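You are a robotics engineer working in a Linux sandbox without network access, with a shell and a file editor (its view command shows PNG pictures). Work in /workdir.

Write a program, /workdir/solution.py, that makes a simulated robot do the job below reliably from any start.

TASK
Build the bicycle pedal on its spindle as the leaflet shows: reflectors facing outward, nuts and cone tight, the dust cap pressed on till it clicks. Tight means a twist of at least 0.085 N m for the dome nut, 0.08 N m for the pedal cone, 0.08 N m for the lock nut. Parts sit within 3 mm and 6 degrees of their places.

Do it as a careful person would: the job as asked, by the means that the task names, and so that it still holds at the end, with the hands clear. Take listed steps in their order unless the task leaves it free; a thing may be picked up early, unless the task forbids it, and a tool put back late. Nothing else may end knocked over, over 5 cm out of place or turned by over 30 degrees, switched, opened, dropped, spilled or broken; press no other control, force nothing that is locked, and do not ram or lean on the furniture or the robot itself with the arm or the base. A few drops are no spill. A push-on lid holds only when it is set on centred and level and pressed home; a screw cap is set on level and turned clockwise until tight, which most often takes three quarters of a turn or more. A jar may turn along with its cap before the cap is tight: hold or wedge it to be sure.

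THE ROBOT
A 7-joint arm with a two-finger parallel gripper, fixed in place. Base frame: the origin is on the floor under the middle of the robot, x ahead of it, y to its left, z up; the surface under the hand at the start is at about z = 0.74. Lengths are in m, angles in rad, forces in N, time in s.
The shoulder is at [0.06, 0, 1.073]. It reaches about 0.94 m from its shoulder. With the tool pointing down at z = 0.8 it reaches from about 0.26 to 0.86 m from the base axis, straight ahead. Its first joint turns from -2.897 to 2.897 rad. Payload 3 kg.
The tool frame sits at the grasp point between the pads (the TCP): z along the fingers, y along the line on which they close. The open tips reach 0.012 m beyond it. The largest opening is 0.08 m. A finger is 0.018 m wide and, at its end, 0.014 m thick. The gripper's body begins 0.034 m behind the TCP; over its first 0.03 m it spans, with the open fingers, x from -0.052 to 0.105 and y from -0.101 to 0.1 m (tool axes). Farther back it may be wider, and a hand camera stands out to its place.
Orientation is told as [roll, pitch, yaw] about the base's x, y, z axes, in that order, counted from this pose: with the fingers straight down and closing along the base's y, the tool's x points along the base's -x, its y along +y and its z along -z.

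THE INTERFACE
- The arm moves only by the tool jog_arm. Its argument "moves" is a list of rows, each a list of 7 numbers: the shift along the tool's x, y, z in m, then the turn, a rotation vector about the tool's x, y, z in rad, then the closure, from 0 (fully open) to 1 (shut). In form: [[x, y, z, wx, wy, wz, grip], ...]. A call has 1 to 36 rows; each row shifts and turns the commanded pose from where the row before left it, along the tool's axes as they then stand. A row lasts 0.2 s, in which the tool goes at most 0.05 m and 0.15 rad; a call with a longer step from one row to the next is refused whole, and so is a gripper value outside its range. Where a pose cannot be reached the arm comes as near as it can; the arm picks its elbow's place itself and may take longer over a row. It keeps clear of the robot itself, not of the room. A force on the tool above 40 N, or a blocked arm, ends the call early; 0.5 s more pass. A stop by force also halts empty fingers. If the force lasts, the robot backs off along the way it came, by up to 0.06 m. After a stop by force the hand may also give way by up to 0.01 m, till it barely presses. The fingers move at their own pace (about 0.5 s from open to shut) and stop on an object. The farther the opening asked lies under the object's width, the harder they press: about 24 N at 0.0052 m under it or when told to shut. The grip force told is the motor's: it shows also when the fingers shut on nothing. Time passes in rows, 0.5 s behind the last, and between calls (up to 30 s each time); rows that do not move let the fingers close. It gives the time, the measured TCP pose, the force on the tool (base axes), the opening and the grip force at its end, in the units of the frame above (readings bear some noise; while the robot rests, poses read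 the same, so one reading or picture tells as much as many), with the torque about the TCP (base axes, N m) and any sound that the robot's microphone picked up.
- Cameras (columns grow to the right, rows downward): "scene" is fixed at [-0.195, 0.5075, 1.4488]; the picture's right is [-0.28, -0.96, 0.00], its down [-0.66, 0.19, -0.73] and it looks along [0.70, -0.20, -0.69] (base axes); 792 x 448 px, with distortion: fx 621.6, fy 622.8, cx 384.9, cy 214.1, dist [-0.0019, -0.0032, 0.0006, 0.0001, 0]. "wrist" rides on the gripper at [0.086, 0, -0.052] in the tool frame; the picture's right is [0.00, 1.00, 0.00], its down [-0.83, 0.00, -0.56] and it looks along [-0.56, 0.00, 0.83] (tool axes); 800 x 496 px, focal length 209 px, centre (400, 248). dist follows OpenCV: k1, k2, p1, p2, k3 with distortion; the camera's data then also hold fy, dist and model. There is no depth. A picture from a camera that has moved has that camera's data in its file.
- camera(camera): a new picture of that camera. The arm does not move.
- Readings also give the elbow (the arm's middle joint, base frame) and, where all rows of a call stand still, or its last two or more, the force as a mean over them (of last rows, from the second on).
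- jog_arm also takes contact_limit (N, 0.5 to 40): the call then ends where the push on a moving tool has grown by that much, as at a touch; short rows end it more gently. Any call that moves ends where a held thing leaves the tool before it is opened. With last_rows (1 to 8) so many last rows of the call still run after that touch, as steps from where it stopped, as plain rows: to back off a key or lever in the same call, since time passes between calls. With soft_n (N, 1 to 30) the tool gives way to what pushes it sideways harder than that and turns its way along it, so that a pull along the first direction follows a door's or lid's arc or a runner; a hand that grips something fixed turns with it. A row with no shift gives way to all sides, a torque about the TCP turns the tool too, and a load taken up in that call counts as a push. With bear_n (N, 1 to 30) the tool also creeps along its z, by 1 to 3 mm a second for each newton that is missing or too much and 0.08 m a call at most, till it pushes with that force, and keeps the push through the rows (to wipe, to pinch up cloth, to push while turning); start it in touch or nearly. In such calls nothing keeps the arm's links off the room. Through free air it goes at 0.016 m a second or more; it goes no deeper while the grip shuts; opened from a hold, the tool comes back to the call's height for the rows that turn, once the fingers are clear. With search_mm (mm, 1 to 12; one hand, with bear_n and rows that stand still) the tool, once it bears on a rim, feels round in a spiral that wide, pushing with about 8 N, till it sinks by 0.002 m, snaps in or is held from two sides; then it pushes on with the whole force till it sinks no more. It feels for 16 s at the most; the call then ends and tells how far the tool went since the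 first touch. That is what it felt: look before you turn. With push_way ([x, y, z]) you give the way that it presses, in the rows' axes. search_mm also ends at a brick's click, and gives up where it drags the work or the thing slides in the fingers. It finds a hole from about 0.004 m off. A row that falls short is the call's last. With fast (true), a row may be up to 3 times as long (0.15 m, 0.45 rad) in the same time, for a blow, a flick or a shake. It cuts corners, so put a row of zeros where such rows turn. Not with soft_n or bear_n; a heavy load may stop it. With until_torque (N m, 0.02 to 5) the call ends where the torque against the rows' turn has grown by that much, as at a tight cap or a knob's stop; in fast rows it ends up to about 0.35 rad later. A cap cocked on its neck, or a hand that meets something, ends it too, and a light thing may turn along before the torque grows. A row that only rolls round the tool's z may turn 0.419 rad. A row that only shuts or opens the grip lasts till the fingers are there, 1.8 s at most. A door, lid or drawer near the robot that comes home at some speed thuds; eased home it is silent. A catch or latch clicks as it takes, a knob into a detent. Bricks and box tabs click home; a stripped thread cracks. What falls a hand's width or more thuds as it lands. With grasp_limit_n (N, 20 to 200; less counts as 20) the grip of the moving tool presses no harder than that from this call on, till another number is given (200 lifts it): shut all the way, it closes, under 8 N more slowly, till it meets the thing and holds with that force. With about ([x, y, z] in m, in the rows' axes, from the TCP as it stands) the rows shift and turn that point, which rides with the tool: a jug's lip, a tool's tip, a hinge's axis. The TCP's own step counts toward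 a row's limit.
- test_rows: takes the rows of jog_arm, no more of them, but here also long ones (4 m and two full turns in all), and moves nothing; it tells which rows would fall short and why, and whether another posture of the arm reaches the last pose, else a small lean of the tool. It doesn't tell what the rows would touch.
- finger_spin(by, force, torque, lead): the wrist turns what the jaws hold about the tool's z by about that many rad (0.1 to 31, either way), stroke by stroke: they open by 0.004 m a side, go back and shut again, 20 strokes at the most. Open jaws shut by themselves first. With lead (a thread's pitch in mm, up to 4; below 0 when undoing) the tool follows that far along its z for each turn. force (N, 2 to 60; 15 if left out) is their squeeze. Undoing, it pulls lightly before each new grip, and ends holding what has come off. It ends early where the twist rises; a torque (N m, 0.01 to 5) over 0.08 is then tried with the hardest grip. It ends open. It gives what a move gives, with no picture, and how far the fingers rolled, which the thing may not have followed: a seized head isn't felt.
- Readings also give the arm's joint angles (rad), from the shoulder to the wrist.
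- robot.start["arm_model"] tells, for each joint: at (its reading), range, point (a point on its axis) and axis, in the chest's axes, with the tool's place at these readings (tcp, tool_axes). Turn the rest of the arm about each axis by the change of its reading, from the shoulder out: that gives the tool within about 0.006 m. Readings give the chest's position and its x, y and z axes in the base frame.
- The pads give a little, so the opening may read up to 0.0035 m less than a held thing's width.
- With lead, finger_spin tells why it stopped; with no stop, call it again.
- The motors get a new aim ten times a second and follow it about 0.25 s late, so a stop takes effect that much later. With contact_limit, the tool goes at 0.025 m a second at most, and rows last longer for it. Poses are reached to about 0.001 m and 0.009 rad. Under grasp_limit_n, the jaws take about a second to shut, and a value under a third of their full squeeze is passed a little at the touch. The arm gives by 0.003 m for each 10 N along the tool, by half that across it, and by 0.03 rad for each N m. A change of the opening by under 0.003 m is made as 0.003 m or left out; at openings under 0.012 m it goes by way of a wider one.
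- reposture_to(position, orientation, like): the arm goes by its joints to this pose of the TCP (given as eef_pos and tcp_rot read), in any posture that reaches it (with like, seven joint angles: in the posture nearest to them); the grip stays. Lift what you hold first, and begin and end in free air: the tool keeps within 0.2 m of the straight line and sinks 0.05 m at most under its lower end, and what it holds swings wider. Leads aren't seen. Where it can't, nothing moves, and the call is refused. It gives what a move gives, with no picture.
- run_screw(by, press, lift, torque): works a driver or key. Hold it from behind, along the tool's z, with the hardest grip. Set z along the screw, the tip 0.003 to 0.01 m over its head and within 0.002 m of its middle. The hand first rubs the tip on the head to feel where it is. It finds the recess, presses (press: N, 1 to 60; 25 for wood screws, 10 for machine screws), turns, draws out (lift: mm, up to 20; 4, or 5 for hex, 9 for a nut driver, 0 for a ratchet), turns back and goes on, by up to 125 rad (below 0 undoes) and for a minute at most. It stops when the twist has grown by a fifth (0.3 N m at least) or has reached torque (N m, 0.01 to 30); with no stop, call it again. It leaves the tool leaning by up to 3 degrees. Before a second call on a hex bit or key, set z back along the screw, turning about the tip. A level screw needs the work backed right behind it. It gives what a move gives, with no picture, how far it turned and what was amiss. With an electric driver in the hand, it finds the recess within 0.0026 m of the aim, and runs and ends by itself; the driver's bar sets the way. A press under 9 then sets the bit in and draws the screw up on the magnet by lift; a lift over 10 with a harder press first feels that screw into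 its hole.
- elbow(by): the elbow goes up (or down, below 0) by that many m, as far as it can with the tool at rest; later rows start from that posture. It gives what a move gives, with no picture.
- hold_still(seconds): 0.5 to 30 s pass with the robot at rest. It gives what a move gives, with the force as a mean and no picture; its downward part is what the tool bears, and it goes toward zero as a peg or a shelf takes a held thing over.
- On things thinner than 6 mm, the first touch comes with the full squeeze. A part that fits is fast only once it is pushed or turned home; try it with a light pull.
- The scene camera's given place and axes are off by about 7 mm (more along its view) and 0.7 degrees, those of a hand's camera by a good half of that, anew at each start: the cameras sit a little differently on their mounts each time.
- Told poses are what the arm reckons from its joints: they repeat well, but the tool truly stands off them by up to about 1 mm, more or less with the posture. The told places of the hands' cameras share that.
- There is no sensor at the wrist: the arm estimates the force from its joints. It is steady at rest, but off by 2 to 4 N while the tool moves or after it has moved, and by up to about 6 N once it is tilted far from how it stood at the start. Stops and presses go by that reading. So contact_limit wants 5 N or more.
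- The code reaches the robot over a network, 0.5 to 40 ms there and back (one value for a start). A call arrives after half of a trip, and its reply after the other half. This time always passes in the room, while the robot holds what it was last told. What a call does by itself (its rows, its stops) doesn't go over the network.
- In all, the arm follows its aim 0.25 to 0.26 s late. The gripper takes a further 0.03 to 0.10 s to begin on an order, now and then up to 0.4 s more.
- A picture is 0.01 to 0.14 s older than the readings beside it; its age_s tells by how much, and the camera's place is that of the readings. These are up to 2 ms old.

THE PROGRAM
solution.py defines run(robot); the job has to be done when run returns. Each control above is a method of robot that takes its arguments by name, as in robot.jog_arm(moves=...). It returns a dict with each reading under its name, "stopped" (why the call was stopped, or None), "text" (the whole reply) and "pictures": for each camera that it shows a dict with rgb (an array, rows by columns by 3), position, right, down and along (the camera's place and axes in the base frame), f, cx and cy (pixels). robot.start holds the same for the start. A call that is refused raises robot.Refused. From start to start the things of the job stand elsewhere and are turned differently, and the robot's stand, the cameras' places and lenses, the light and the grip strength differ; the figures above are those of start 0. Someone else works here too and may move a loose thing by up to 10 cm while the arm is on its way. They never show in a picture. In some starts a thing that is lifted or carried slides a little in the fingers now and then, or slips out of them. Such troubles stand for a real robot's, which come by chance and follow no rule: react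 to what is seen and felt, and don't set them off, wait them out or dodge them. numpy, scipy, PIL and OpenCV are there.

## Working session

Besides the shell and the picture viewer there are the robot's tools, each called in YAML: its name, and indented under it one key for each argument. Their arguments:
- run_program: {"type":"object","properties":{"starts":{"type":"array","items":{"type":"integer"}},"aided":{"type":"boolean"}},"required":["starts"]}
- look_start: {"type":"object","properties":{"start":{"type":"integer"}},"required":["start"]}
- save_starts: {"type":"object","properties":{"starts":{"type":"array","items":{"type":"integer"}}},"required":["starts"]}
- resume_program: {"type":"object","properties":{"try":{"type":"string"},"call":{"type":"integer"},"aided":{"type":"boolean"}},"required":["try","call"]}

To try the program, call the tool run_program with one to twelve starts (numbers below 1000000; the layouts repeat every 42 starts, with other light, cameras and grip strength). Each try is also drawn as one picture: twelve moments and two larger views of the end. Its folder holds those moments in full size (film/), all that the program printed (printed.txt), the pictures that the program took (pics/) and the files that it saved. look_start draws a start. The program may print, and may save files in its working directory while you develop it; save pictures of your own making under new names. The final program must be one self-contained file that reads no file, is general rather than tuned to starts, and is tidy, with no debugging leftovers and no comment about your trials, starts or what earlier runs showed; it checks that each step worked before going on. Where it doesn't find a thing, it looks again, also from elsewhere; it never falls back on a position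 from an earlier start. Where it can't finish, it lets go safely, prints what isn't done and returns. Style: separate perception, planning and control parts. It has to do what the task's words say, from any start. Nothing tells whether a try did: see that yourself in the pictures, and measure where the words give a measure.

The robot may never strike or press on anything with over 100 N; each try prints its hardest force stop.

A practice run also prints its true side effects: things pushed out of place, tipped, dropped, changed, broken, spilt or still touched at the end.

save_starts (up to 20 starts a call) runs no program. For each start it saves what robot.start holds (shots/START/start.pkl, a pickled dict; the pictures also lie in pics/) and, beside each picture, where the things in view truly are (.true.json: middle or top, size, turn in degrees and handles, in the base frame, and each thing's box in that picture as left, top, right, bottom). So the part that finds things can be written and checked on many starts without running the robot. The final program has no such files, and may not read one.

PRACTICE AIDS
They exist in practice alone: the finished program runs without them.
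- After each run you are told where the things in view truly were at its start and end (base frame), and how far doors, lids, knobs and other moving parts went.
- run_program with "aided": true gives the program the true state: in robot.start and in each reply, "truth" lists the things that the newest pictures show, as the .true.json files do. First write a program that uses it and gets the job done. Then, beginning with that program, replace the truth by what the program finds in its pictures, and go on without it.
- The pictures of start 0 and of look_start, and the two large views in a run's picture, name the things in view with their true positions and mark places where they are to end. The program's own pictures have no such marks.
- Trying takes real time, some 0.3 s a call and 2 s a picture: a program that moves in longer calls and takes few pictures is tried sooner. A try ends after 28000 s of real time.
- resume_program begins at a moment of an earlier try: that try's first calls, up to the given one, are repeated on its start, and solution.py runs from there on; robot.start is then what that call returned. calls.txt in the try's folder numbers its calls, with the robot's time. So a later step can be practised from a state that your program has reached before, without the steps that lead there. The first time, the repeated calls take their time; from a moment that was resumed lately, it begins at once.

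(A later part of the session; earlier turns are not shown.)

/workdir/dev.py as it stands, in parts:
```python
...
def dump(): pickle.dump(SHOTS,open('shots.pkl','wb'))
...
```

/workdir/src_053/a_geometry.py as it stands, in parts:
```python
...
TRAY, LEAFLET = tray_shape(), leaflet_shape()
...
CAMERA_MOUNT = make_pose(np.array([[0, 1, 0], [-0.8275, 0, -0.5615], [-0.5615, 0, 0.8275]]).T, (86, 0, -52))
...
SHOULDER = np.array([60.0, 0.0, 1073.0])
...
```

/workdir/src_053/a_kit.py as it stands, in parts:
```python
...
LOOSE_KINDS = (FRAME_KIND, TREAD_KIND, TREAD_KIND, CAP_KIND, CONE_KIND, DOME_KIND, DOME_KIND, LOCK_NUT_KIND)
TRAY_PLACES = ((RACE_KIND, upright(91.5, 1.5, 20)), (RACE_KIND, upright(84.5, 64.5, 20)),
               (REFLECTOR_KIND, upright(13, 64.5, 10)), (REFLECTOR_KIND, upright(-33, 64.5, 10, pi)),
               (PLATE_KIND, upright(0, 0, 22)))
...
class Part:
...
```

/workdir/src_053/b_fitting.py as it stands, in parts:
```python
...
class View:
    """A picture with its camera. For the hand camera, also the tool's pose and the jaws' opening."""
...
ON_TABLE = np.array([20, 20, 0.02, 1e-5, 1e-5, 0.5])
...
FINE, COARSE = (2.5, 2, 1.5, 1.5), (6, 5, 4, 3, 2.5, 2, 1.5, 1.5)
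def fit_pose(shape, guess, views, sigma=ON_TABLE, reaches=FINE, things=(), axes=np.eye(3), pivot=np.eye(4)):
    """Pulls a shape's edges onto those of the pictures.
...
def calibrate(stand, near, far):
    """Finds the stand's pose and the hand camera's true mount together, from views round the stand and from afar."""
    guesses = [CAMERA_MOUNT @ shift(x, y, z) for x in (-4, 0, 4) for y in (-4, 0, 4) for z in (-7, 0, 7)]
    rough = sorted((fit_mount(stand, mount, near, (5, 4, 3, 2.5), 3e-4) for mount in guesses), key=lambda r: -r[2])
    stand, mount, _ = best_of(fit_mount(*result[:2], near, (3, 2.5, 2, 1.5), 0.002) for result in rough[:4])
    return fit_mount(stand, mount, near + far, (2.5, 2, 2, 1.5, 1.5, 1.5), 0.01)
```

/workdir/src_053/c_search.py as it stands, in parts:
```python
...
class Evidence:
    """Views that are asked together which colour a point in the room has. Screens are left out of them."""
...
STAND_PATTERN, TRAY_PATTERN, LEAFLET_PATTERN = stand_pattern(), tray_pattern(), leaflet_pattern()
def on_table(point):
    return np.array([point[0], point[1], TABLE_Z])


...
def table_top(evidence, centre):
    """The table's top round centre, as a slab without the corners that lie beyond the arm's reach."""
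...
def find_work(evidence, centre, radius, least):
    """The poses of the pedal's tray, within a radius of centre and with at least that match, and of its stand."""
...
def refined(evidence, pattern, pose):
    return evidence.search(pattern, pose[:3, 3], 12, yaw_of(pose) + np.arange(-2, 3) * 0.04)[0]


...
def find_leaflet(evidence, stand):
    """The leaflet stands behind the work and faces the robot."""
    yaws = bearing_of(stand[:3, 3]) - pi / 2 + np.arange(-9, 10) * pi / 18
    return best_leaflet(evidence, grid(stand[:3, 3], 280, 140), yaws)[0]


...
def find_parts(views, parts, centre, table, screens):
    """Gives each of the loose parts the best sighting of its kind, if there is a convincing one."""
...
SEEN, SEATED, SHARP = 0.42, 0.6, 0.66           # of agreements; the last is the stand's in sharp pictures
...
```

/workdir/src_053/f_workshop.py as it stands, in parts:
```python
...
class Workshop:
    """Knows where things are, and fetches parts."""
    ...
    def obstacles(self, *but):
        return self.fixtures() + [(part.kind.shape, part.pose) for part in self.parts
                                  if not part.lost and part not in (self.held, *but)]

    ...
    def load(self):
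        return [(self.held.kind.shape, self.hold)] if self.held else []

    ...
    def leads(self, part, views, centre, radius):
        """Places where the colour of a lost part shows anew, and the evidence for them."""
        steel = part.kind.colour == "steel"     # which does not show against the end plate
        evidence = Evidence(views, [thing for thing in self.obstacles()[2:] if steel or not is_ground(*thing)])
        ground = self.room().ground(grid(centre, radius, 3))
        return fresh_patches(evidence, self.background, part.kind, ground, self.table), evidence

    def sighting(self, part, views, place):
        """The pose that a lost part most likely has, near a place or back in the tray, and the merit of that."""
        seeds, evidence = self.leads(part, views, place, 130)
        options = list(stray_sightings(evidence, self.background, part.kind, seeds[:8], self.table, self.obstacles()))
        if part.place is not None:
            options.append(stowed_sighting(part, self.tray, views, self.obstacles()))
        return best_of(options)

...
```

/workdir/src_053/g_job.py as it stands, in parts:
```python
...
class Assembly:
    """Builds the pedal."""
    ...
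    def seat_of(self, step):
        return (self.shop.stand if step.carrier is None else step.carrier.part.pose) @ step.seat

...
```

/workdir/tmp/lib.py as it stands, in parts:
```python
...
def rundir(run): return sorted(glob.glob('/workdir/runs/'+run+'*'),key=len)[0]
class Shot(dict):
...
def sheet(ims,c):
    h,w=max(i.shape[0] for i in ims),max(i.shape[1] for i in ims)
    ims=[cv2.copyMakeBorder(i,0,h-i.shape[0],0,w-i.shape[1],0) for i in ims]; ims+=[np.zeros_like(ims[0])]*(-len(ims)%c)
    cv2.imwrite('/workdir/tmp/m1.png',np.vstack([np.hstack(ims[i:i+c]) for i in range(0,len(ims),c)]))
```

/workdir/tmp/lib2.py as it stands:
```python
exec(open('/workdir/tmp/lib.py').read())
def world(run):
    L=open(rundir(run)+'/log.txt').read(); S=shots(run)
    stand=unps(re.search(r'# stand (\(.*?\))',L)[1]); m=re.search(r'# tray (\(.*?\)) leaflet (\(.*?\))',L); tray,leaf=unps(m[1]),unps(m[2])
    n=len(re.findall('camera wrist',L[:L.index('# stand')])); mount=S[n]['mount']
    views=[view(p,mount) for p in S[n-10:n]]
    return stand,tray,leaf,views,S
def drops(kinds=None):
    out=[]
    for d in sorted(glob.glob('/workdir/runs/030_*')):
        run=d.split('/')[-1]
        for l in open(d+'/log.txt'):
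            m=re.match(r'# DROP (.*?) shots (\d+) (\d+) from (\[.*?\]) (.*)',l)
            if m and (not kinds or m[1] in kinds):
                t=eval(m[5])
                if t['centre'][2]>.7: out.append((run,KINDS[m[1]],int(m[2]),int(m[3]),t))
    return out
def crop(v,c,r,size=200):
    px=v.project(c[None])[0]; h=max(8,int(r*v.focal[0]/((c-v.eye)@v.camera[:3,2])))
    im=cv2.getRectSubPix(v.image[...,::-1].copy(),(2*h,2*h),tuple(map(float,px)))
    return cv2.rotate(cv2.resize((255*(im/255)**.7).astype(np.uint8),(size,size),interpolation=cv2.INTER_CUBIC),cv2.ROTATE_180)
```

```bash
cd /workdir; cat src/b_fitting.py; sed -n 120,355p src/a_geometry.py
```

```text
# ======================================================================================
# Perception
# ======================================================================================

class View:
    """A picture with its camera. For the hand camera, also the tool's pose and the jaws' opening."""

    def __init__(self, picture, mount=None, gap=None, clarity=1.0):
        self.image = np.ascontiguousarray(picture["rgb"], np.uint8)
        self.clarity = clarity      # how well its edges show, counted against those of a sharp camera
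        self.focal = np.array([picture["f"], picture.get("fy", picture["f"])])
        self.centre = np.array([picture["cx"], picture["cy"]]) - 0.5
        axes = np.array([picture["right"], picture["down"], picture["along"]]).T
        self.camera = make_pose(axes, 1000 * np.asarray(picture["position"]))
        self.hand = []
        if mount is not None:
            self.tool = self.camera @ inv(CAMERA_MOUNT)
            self.camera = self.tool @ mount
            self.hand = [(hand_shape(round(gap)), self.tool)]

    @property
    def eye(self):
        return self.camera[:3, 3]

    def project(self, points):
        local = (points - self.eye) @ self.camera[:3, :3]
        return local[..., :2] / local[..., 2:].clip(min=1e-3) * self.focal + self.centre

    def frames(self, pixels, border=3):
        return ((pixels >= border) & (pixels < np.array(self.image.shape[1::-1]) - 1 - border)).all(-1)

    def blocked(self, points, things):
        hidden = np.zeros(len(points), bool)
        for shape, pose in [*self.hand, *things]:
            back = inv(pose)
            hidden |= shape.hides(carry(back, points), carry(back, self.eye), grow=0.5)
        return hidden

    def silhouettes(self, things):
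        """The picture's mask of the hand and the things."""
        mask = np.zeros(self.image.shape[:2], np.uint8)
        for shape, pose in [*self.hand, *things]:
            for points in shape.wireframes:
                points = carry(pose, points)
                points = points[(points - self.eye) @ self.camera[:3, 2] > 2]
                if len(points) > 2:
                    cv2.fillConvexPoly(mask, cv2.convexHull(self.project(points).round().astype(np.int32)), 1)
        return cv2.dilate(mask, np.ones((5, 5)))

    def model_edges(self, shape, pose, things=()):
        """The edge points of a shape that this view can show, their pixels and the edges' normals there."""
        eye = carry(inv(pose), self.eye)
        local, tangents = shape.edges(eye)
        points = carry(pose, local)
        pixels = self.project(points)
        along = self.project(carry(pose, local + 0.1 * tangents)) - pixels
        normals = along[:, ::-1] * [1, -1] / norm(along, axis=1, keepdims=True).clip(min=1e-9)
        shown = self.frames(pixels) & ~shape.hides(local, eye) & ~self.blocked(points, things)
        return points[shown], pixels[shown], normals[shown]

    def nearest_edges(self, pixels, normals, reach):
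        """How far along each normal the picture has an edge, and how distinct that is (0 to 1)."""
        steps = np.arange(-reach - 2, reach + 2.01, 0.25)
        sideways = normals[:, ::-1] * [-1, 1]
        profile = 0
        for offset in (-0.8, 0, 0.8):
            places = (pixels + offset * sideways)[:, None] + steps[:, None] * normals[:, None]
            profile += cv2.remap(self.image, places.astype(np.float32), None, cv2.INTER_CUBIC,
                                 borderMode=cv2.BORDER_REPLICATE) / np.float32(3)
        slope = 4 * norm(gaussian_filter1d(profile, 2.0, axis=1, order=1), axis=2)
        before, middle, after, steps = slope[:, :-2], slope[:, 1:-1], slope[:, 2:], steps[1:-1]
        peaks = (middle >= before) & (middle > after) & (middle > 3) & (abs(steps) <= reach)
        merit = peaks * np.sqrt(middle) * np.exp(-0.72 * (steps / reach) ** 2)
        best = np.arange(len(pixels)), merit.argmax(1)
        a, b, c = before[best], middle[best], after[best]
        offsets = steps[best[1]] + 0.125 * (a - c) / np.minimum(a - 2 * b + c, -1e-6)
        return offsets.clip(-reach, reach), peaks[best] * b ** 2 / (b ** 2 + 100)


def nudged(pose, step):
    """The pose shifted along, and turned about, the base's axes at its own origin."""
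    return shift(*(pose[:3, 3] + step[:3])) @ turn(*step[3:]) @ shift(*-pose[:3, 3]) @ pose


def edge_equations(view, shape, pose, things, reach):
    """Edge misses in pixels, their weights, and their derivatives by the shape's and the camera's pose."""
    points, pixels, normals = view.model_edges(shape, pose, things)
    if len(points) == 0:
        return np.zeros(0), np.zeros(0), np.zeros((0, 12))
    misses, weights = view.nearest_edges(pixels, normals, reach)
    local = carry(inv(view.camera), points)
    across = normals * view.focal / local[:, 2:]
    by_local = np.c_[across, -(across * local[:, :2]).sum(1) / local[:, 2]]
    by_point = by_local @ view.camera[:3, :3].T
    return misses, weights, np.c_[by_point, np.cross(points - pose[:3, 3], by_point),
                                  -by_local, -np.cross(local, by_local)]


def robust_step(misses, weights, slopes, reach, sigma, so_far):
    """The parameter step that best explains the edge misses, held back by a prior of the given spread."""
    step = np.zeros(len(sigma))
    for _ in range(5):
        trust = weights / (1 + ((misses - slopes @ step) / (reach / 4)) ** 2) / (reach / 2) ** 2
        normal = (slopes.T * trust) @ slopes + np.diag(sigma ** -2.0)
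        step = np.linalg.solve(normal, (slopes.T * trust) @ misses - so_far / sigma ** 2)
    return step


ON_TABLE = np.array([20, 20, 0.02, 1e-5, 1e-5, 0.5])
ROUND_ABOUT = np.c_[np.r_[polygon(2, 6), polygon(4, 12)], np.zeros(18)]
FINE, COARSE = (2.5, 2, 1.5, 1.5), (6, 5, 4, 3, 2.5, 2, 1.5, 1.5)


def fit_pose(shape, guess, views, sigma=ON_TABLE, reaches=FINE, things=(), axes=np.eye(3), pivot=np.eye(4)):
    """Pulls a shape's edges onto those of the pictures.

    sigma is the guess's spread along axes, and about axes through the shape's own point pivot.
    """
    basis = np.kron(np.eye(2), axes)
    total = np.zeros(6)
    for reach in (*reaches, None):
        pose = nudged(guess @ pivot, basis @ total) @ inv(pivot)
        if reach is None:
            return pose
        misses, weights, slopes = map(np.concatenate, zip(*(edge_equations(v, shape, pose, things, reach)
                                                            for v in views)))
        slopes[:, 3:6] -= np.cross((pose @ pivot - pose)[:3, 3], slopes[:, :3])
        total += robust_step(misses, weights, slopes[:, :6] @ basis, reach, np.asarray(sigma, float), total)


def agreement(shape, pose, views, things=()):
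    """The share of a shape's edges that the pictures show where they should be (0 to 1)."""
    misses, weights, _ = map(np.concatenate, zip(*(edge_equations(v, shape, pose, things, 1.5) for v in views)))
    return np.sum(np.sqrt(weights) * np.exp(-(misses / 0.8) ** 2)) / max(len(misses), 25) / views[0].clarity


def best_of(results):
    return max(results, key=lambda result: result[-1], default=(None, 0.0))


def best_fit(shape, guesses, views, sigma, things=(), restarts=(), bonus=lambda pose: 0, **how):
    """The pose that agrees best, a bonus counted in, and its agreement.

    A fit may catch on a neighbouring edge, so the best ones are begun anew, shifted by each of the restarts.
    """
    def fitted(guess, reaches):
        pose = fit_pose(shape, guess, views, sigma, reaches, things, **how)
        return pose, agreement(shape, pose, views, things) + bonus(pose)

    def leaders(count):
        return [pose for pose, _ in sorted(results, key=lambda result: -result[1])[:count]]

    results = [fitted(guess, reaches) for guess in guesses for reaches in ((5, 3.5, 2.5), (2.5, 2))]
    results += [fitted(shift(*restart) @ pose, (2.5, 2)) for pose in leaders(2) for restart in restarts]
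    pose, merit = best_of(fitted(pose, FINE) for pose in leaders(4))
    return pose, merit - bonus(pose)


def fit_mount(stand, mount, views, reaches, swing):
    """Pulls the stand's pose and the hand camera's mount onto the views; returns both, and their agreement."""
    sigma = np.array([20, 20, 0.02, 1e-5, 1e-5, 0.5, 10, 10, 10, swing, swing, swing])
    total = np.zeros(12)
    for reach in (*reaches, None):
        pose, true_mount = nudged(stand, total[:6]), mount @ shift(*total[6:9]) @ turn(*total[9:])
        for view in views:
            view.camera = view.tool @ true_mount
        if reach is None:
            return pose, true_mount, agreement(STAND, pose, views)
        misses, weights, slopes = map(np.concatenate, zip(*(edge_equations(v, STAND, pose, (), reach)
                                                            for v in views)))
        total += robust_step(misses, weights, slopes, reach, sigma, total)


def calibrate(stand, near, far):
    """Finds the stand's pose and the hand camera's true mount together, from views round the stand and from afar."""
    guesses = [CAMERA_MOUNT @ shift(x, y, z) for x in (-4, 0, 4) for y in (-4, 0, 4) for z in (-7, 0, 7)]
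    rough = sorted((fit_mount(stand, mount, near, (5, 4, 3, 2.5), 3e-4) for mount in guesses), key=lambda r: -r[2])
    stand, mount, _ = best_of(fit_mount(*result[:2], near, (3, 2.5, 2, 1.5), 0.002) for result in rough[:4])
    return fit_mount(stand, mount, near + far, (2.5, 2, 2, 1.5, 1.5, 1.5), 0.01)
        return self

    @cached_property
    def wireframes(self):
        """For each solid, points all along its edges."""
        frames = []
        for corners in self.corners:
            low, high = np.split(corners, 2)
            ends = zip(np.r_[low, high, low], np.r_[np.roll(low, 1, 0), np.roll(high, 1, 0), high])
            frames.append(np.concatenate([np.linspace(a, b, 2 + int(norm(b - a) / 10)) for a, b in ends]))
        return frames

    @cached_property
    def skeleton(self):
        points = np.concatenate(self.wireframes)
        return points[np.unique(np.round(points / 3), axis=0, return_index=True)[1]]

    @cached_property
    def middle(self):
        return (self.skeleton.min(0) + self.skeleton.max(0)) / 2

    @cached_property
    def radius(self):
        return norm(self.skeleton - self.middle, axis=1).max()

    def edges(self, eye):
        """Points and tangents of all edges, with the outlines of rods and balls as seen from eye."""
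        points, tangents = [np.reshape(self.points, (-1, 3))], [np.reshape(self.tangents, (-1, 3))]
        for x, y, radius, heights in self.rods:
            way = eye[:2] - [x, y]
            half = np.arccos(min(1, radius / norm(way)))
            for angle in np.arctan2(way[1], way[0]) + np.array([-half, half]):
                foot = [x + radius * np.cos(angle), y + radius * np.sin(angle), 0]
                points.append(foot + np.outer(heights, [0, 0, 1]))
                tangents.append(np.tile([0, 0, 1.0], (len(heights), 1)))
        for radius, centre in self.balls:
            way, *across = np.linalg.svd([eye - centre])[2]
            spokes = polygon(1, 32) @ across
            points.append(centre + radius * spokes)
            tangents.append(np.cross(way, spokes))
        return np.concatenate(points), np.concatenate(tangents)

    def chords(self, points, way, grow=0.0):
        """For each solid: after how many times way the points enter it, and after how many they leave it."""
        for normals, limits in self.solids:
            outside, rate = points @ normals.T - limits - grow, way @ normals.T
            crossing = -outside / np.where(rate == 0, 1e-12, rate)
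            yield np.where(rate < 0, crossing, -np.inf).max(-1), np.where(rate >= 0, crossing, np.inf).min(-1)

    def hides(self, points, eye, grow=-0.25):
        chords = self.chords(points, eye - points, grow)
        return np.any([enter.clip(min=0) < leave.clip(max=1) for enter, leave in chords], axis=0)

    def first_hit(self, points, way):
        """Where lines through the points first meet the shape, in multiples of way; infinite where they miss it."""
        return np.min([np.where(enter < leave, enter, np.inf) for enter, leave in self.chords(points, way)], axis=0)

    def distance(self, points):
        """A lower bound of each point's distance from the solids, below zero inside them."""
        return np.min([(points @ normals.T - limits).max(-1) for normals, limits in self.solids], axis=0)


# ---- The kit. Each part has its origin at the foot of its bore, and z up. ----

TABLE_Z = 740.0
SPINDLE_TIP = 143.0
ROD_X, ROD_TIP = 28.0, 83.0
SIDES = (-1, 1)
STAND_BASE, TRAY_BOARD = rectangle(-62, 62, -36, 36), rectangle(-62, 122, -32, 91.3)


def stand_shape():
    shape = Shape()
    base, block = STAND_BASE, rectangle(-31.4, 31.4, -20.5, 20.5)
    shape.outline(base, 0.5, 6).outline(base, 7.3, 6).solid(base, 0, 7.3)
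    shape.outline(block, 28.6, 8).solid(block, 7, 28.6)
    for a in SIDES:
        for b in SIDES:
            bolt = polygon(5.2, 6, 49 * a, 23 * b, pi / 6)
            shape.outline(bolt, 11.6, 1.7).solid(bolt, 7, 11.6)
            shape.rod(2.9, 29, 40, 3, 24 * a, 15.85 * b).ring(1.45, 41.4, 8, 24 * a, 15.85 * b)
    shape.rod(8.8, 29, 36.7, 2).ring(8.8, 36.7, 16)
    shape.rod(4.5, 37, 119.1, 24).ring(4.5, 119.1, 20)
    return shape.rod(3.95, 119, 141.2, 14).ring(3.95, 141.2, 20).ring(3.0, SPINDLE_TIP, 24)


def add_plate(shape, z):
    for a in SIDES:
        shape.line([44 * a, -8, z], [44 * a, 8, z], 8).arc(15.5, z, a * np.linspace(1.02, 2.12, 8))
        for b in SIDES:
            shape.line([10 * a, 12.05 * b, z], [40 * a, 12.05 * b, z], 12)
            shape.arc(5, z, np.arctan2(b, a) + np.array([-0.45, 0, 0.45]), 39 * a, 7.05 * b)
    return shape.solid(rectangle(-44, 44, -12, 12), 0, z).solid(polygon(15.5, 16), 0, z)


def plate_shape():
    shape = add_plate(Shape(), 4).ring(12.45, 4, 36)
    return shape.ring(2.95, 4, 14, ROD_X).ring(2.95, 4, 14, -ROD_X)


def frame_shape():
    shape = add_plate(Shape(), 2.8)
    shape.rod(12, 3, 79.3, 14).ring(11.95, 82.3, 36).ring(10, 83.3, 32).ring(5.1, 79.3, 20)
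    for side in SIDES:
        x = ROD_X * side
        shape.rod(2.5, 3, 72.5, 10, x).ring(2.5, 72.5, 12, x).rod(2.5, 72.5, 80.5, 5, x).ring(1.6, ROD_TIP, 12, x)
    return shape


def tread_shape():
    slot = np.array([[15, 5.5], [11.7, 5.5], [11.7, 8.5], [7.7, 8.5]])
    block = rectangle(-12, 15, -11.95, 11.95)
    top = np.r_[block[:2], slot * [1, -1], slot[::-1], block[2:]]
    shape = Shape().outline(top, 68, 1.8).ring(3.1, 68, 20).outline(block, 0, 3)
    shape.uprights([(15, -5.5), (15, 5.5)], 8, 68, 10).line([15, -5.5, 8], [15, 5.5, 8], 6)
    return shape.uprights(block, 0, 68, 14).solid(block, 0, 68)


def reflector_shape():
    back, lens = rectangle(-1.4, 1.4, -7.9, 7.9), rectangle(1.4, 4.8, -5, 5)
    shape = Shape().outline(back, 59, 1.2).outline(lens, 58.7, 1.2).outline(back, 0, 1.2).outline(lens, 0, 1.2)
    shape.uprights(back, 0, 59, 14).uprights(lens[1:3], 0, 58.7, 14)
    return shape.solid(back, 0, 59).solid(lens, 0, 58.7)


def race_shape():
    return Shape().ring(9.3, 4.1, 40).ring(4.85, 4.1, 28).ring(9.3, 0.9, 24).solid(polygon(9.3, 16), 0.9, 4.1)


def dome_shape():
    shape = Shape().ring(6.9, 0, 28).rod(7, 0, 10, 8)
    return shape.ring(6.6, 10.2, 28).ball(6.6, 8.3).solid(polygon(4.5, 8), 10, 13).solid(polygon(1.5, 4), 13, 14.7)


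def cone_shape():
    shape = Shape().ring(9.9, 10, 36).ring(4.2, 10, 28).ring(9.9, 2.2, 28).rod(10, 2.2, 10, 5)
    return shape.ring(8.4, 0, 36).ring(4.6, 0, 28).solid(polygon(8.4, 16), 0, 2.2)


def lock_nut_shape():
    corners = polygon(8, 6)
    shape = Shape().outline(corners, 8, 1.3).ring(4.45, 8, 28).outline(corners, 0, 3)
    return shape.uprights(corners, 0, 8, 2).solid(corners, 0, 8)


def cap_shape():
    shape = Shape().ring(14.9, 0, 36).ring(12, 0, 36).ring(14.9, 31.4, 36).rod(14.9, 0, 31.4, 14)
    return shape.solid(polygon(5, 8), 31.4, 34.5)


def tray_shape():
    """The origin lies under the end plate's middle."""
    board, block = TRAY_BOARD, rectangle(-55, 35, 45.7, 83.2)
    shape = Shape().outline(board, 9.5, 6).outline(board, 0, 6).solid(board, 0, 9.5)
    return shape.outline(block, 25.7, 6).solid(block, 9.5, 25.7)


def leaflet_shape():
    """A sheet that leans on a prop. The origin is the middle of its front foot, and y points to its back."""
    shape = Shape().solid(np.array([[0, 0], [193, 0], [165, 265]]), -210, 210, turn(z=pi / 2) @ turn(x=pi / 2))
    corners = np.array([[-210, 0, 0], [210, 0, 0], [210, 165, 265], [-210, 165, 265]])
    for a, b in zip(corners, np.roll(corners, 1, 0)):
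        shape.line(a, b, 30)
    return shape


TRAY, LEAFLET = tray_shape(), leaflet_shape()
WHOLE_PEDAL = Shape().solid(rectangle(-44, 44, -12, 12), 38, 129).solid(polygon(15.5, 16), 38, 149)
STAND, PLATE, FRAME, TREAD, REFLECTOR = stand_shape(), plate_shape(), frame_shape(), tread_shape(), reflector_shape()
RACE, DOME, CONE, LOCK_NUT, CAP = race_shape(), dome_shape(), cone_shape(), lock_nut_shape(), cap_shape()

# ---- The hand, in the tool frame. ----

TIP = 12.0
PAD = np.array([[x, 0, z] for x in np.linspace(-9, 9, 10) for z in np.linspace(-6, TIP, 10)])
OPEN = 80.0
CAMERA_MOUNT = make_pose(np.array([[0, 1, 0], [-0.8275, 0, -0.5615], [-0.5615, 0, 0.8275]]).T, (86, 0, -52))
POINTING_DOWN = turn(y=pi)
SHOULDER = np.array([60.0, 0.0, 1073.0])
TWIST_MIDDLE, TWIST_SPAN = pi / 4, 2.86


def tool_pose(place, heading, lean=0.0):
    """The hand camera looks along heading, and lean swings the fingertips that way."""
    return upright(*place, heading) @ turn(y=-lean) @ POINTING_DOWN


def lean_of(up):
    """The lean at which a direction, given in the tool frame, points upward."""
    return np.arctan2(-up[0], -up[2])


def heading_of(tool):
    return np.arctan2(-tool[0, 1], tool[1, 1])


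def bearing_of(place):
    return np.arctan2(place[1] - SHOULDER[1], place[0] - SHOULDER[0])


def twist_of(tool):
    """The heading counted from the arm's own direction, within the wrist's range."""
    return wrap(heading_of(tool) - bearing_of(tool[:3, 3]) - TWIST_MIDDLE) + TWIST_MIDDLE


def swivel_between(start, goal):
    """The turn about the vertical from one tool pose to another, the way round that the wrist can go."""
    return twist_of(goal) - twist_of(start) + wrap(bearing_of(goal[:3, 3]) - bearing_of(start[:3, 3]))


@lru_cache
def hand_shape(gap, tip=TIP):
    shape = Shape().solid(rectangle(-24, 24, -101, 101), -100, -34).solid(rectangle(-52, -28, -21, 21), -92, -53)
    shape.solid(rectangle(-32, -24, -50, 50), -100, -42)
    for side in SIDES:
        for inner, outer, z0, z1 in ((0, 13.5, -6, tip), (7, 20, -16, -6), (10, 26, -34, -16)):
            y0, y1 = sorted((side * (gap / 2 + inner), side * (gap / 2 + outer)))
            shape.solid(rectangle(-9, 9, y0, y1), z0, z1)
    return shape


def pinch(shape, hold):
    """How wide a part is between the pads, how far aside its middle is, and how insecurely it would sit there."""
    points, way = carry(inv(hold), PAD), hold[1, :3]
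    left, right = shape.first_hit(points, way), -shape.first_hit(points, -way)
    if np.isfinite(left).sum() < 4:
        return 0.0, 0.0, np.inf
    width, patches = right.max() - left.min(), (PAD[left < left.min() + 0.3], PAD[right > right.max() - 0.3])
    skew = norm(patches[0].mean(0) - patches[1].mean(0)) / max(width, 1)
    slips = skew > 0.4 or any(patch[:, 2].min() > TIP - 1 for patch in patches)
    return width, left.min() + width / 2, np.inf if slips else 6 * skew + 3 / min(map(len, patches))


CAMERA_HOUSING = Shape().solid(rectangle(78, 112, -16, 16), -78, -40).solid(rectangle(30, 90, -6, 6), -115, -62)
WRIST_HANDLE = Shape().solid(np.array([[-44, 0], [-22, -100], [22, -100], [44, 0]]), -160, -104)
HAND_BODY = np.concatenate([*hand_shape(0).corners[:3], CAMERA_HOUSING.corners[0]])
```

```bash
cd /workdir; cat > tmp/lib4.py <<'E'
exec(open('/workdir/tmp/lib3.py').read())
import json,os
def pics(run):
    d=rundir(run); F=sorted(glob.glob(d+'/pics/*_wrist.png'),key=lambda f:int(f.split('/')[-1].split('_')[0]))[1:]
    calls=[int(l.split()[0]) for l in open(d+'/calls.txt') if l.strip().endswith('camera')]
    out={}
    for c,f in zip(calls,F):
        p=Shot(json.load(open(f[:-3]+'json'))); p['file']=f; out[c]=p
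    return out
def shop_from_pics(run,first=0):
    P=pics(run); c=f'/workdir/tmp/cache_{run}.pkl'; L=list(P.values())[first:first+10]
    if not os.path.exists(c):
        V=[View(p,CAMERA_MOUNT,80) for p in L]; far=V[:3]+V[9:]; near=V[3:9]
        tray,stand=find_work(Evidence(far[:2]),SHOULDER,900,.6); leaf=find_leaflet(Evidence(far[:2]),stand)
        stand,mount,score=calibrate(refined(Evidence(near),STAND_PATTERN,stand),near,far)
        ev=Evidence(near+far); leaf=refined(ev,LEAFLET_PATTERN,leaf); tray=fit_pose(TRAY,refined(ev,TRAY_PATTERN,tray),near+far,ON_TABLE,COARSE)
        cl=min(1,score/SHARP)
        for v in V: v.clarity=cl
        parts=[Part(k,tray@p,p,stowed=True) for k,p in TRAY_PLACES]+[Part(k,stand,lost=True) for k in LOOSE_KINDS]
        shop=Workshop(None); shop.stand,shop.tray,shop.leaflet,shop.parts=stand,tray,leaf,parts
        table=table_top(ev,stand[:3,3])
        for _ in range(2): find_parts(near+far,parts,stand[:3,3],table,shop.obstacles())
        pickle.dump((stand,tray,leaf,mount,cl,[p.pose for p in parts]),open(c,'wb'))
    stand,tray,leaf,mount,cl,poses=pickle.load(open(c,'rb'))
    V=[View(p,mount,80,cl) for p in L]
    shop=Workshop(None); shop.stand,shop.tray,shop.leaflet=stand,tray,leaf
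    shop.evidence=Evidence(V); shop.table=table_top(shop.evidence,stand[:3,3])
    shop.parts=[Part(k,tray@p,p,stowed=True) for k,p in TRAY_PLACES]+[Part(k,q) for k,q in zip(LOOSE_KINDS,poses[5:])]
    shop.background=Evidence(V,shop.obstacles()[3:])
    return shop,(lambda call,gap=10: View(P[call],mount,gap,cl)),P
def advance(shop,n):
    """the first n steps are done"""
    asm=Assembly(shop)
    for st in asm.to_do[:n]:
        st.part=next(p for p in shop.parts if p.kind is st.kind and not p.fitted); st.part.pose=asm.seat_of(st); st.part.fitted=True; st.part.stowed=False
    return asm
E
cat > tmp/p1.py <<'E'
exec(open('/workdir/tmp/lib4.py').read())
shop,V,P=shop_from_pics('053_start1084'); advance(shop,6)
part=shop.parts[4]; part.lost=True; part.stowed=False
c=np.array([447,398,756.])
ims=[]
for k in (223,229,231,234,237,240,243,247,251,254,257,260): 
    im=crop(V(k),c,80,380); cv2.putText(im,str(k),(4,16),0,.6,(0,0,255),2); ims.append(im)
sheet(ims,4)
for ks in ((234,237,240),(243,247,251)):
    views=[V(k) for k in ks]; NOTES.clear()
    pose,m=shop.sighting(part,views,on_table(c)); print(ks,pose is not None and ps(pose),m); print('\n'.join(NOTES))
    print(shop.leads(part,views,on_table(c),130)[0][:8].round())
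E
time python3 tmp/p1.py
```

```text
(234, 237, 240) (448.23 398.25 753.73 yaw -15.2 tilt -12.8 16.4) 1.3208958334421101
  lead end plate 0 0 [445. 404. 742.] tilt 0 0.37 0.00 False
  lead end plate 0 0 [439. 425. 751.] tilt 0 0.33 0.25 True
  lead end plate 0 0 [366. 508. 771.] tilt 0 0.11 0.00 True
  lead end plate 0 0.12 [448. 399. 756.] tilt 21 0.59 0.85 True
  lead end plate 0 0.12 [440. 420. 758.] tilt 49 0.36 0.26 False
  lead end plate 0 0.12 [366. 506. 773.] tilt 48 0.21 0.00 False
  lead end plate 0 0.12 [337. 523. 756.] tilt 41 0.14 0.00 False
[[419. 409. 740.]
 [476. 391. 749.]
 [383. 499. 769.]
 [317. 508. 747.]]
(243, 247, 251) (453.41 414.85 736.75 yaw 11.5 tilt 6.4 51.9) 1.3794032716471578
  lead end plate 0 0 [444. 407. 751.] tilt 0 0.40 0.35 True
  lead end plate 0 0 [438. 424. 749.] tilt 0 0.33 0.30 False
  lead end plate 0 0.12 [454. 417. 738.] tilt 66 0.84 0.96 False
  lead end plate 0 0.12 [443. 411. 741.] tilt 43 0.65 0.49 False
[[479. 391. 749.]
 [422. 409. 740.]
 [401. 475. 747.]]
real	0m39.865s
user	0m40.448s
sys	0m0.388s
```

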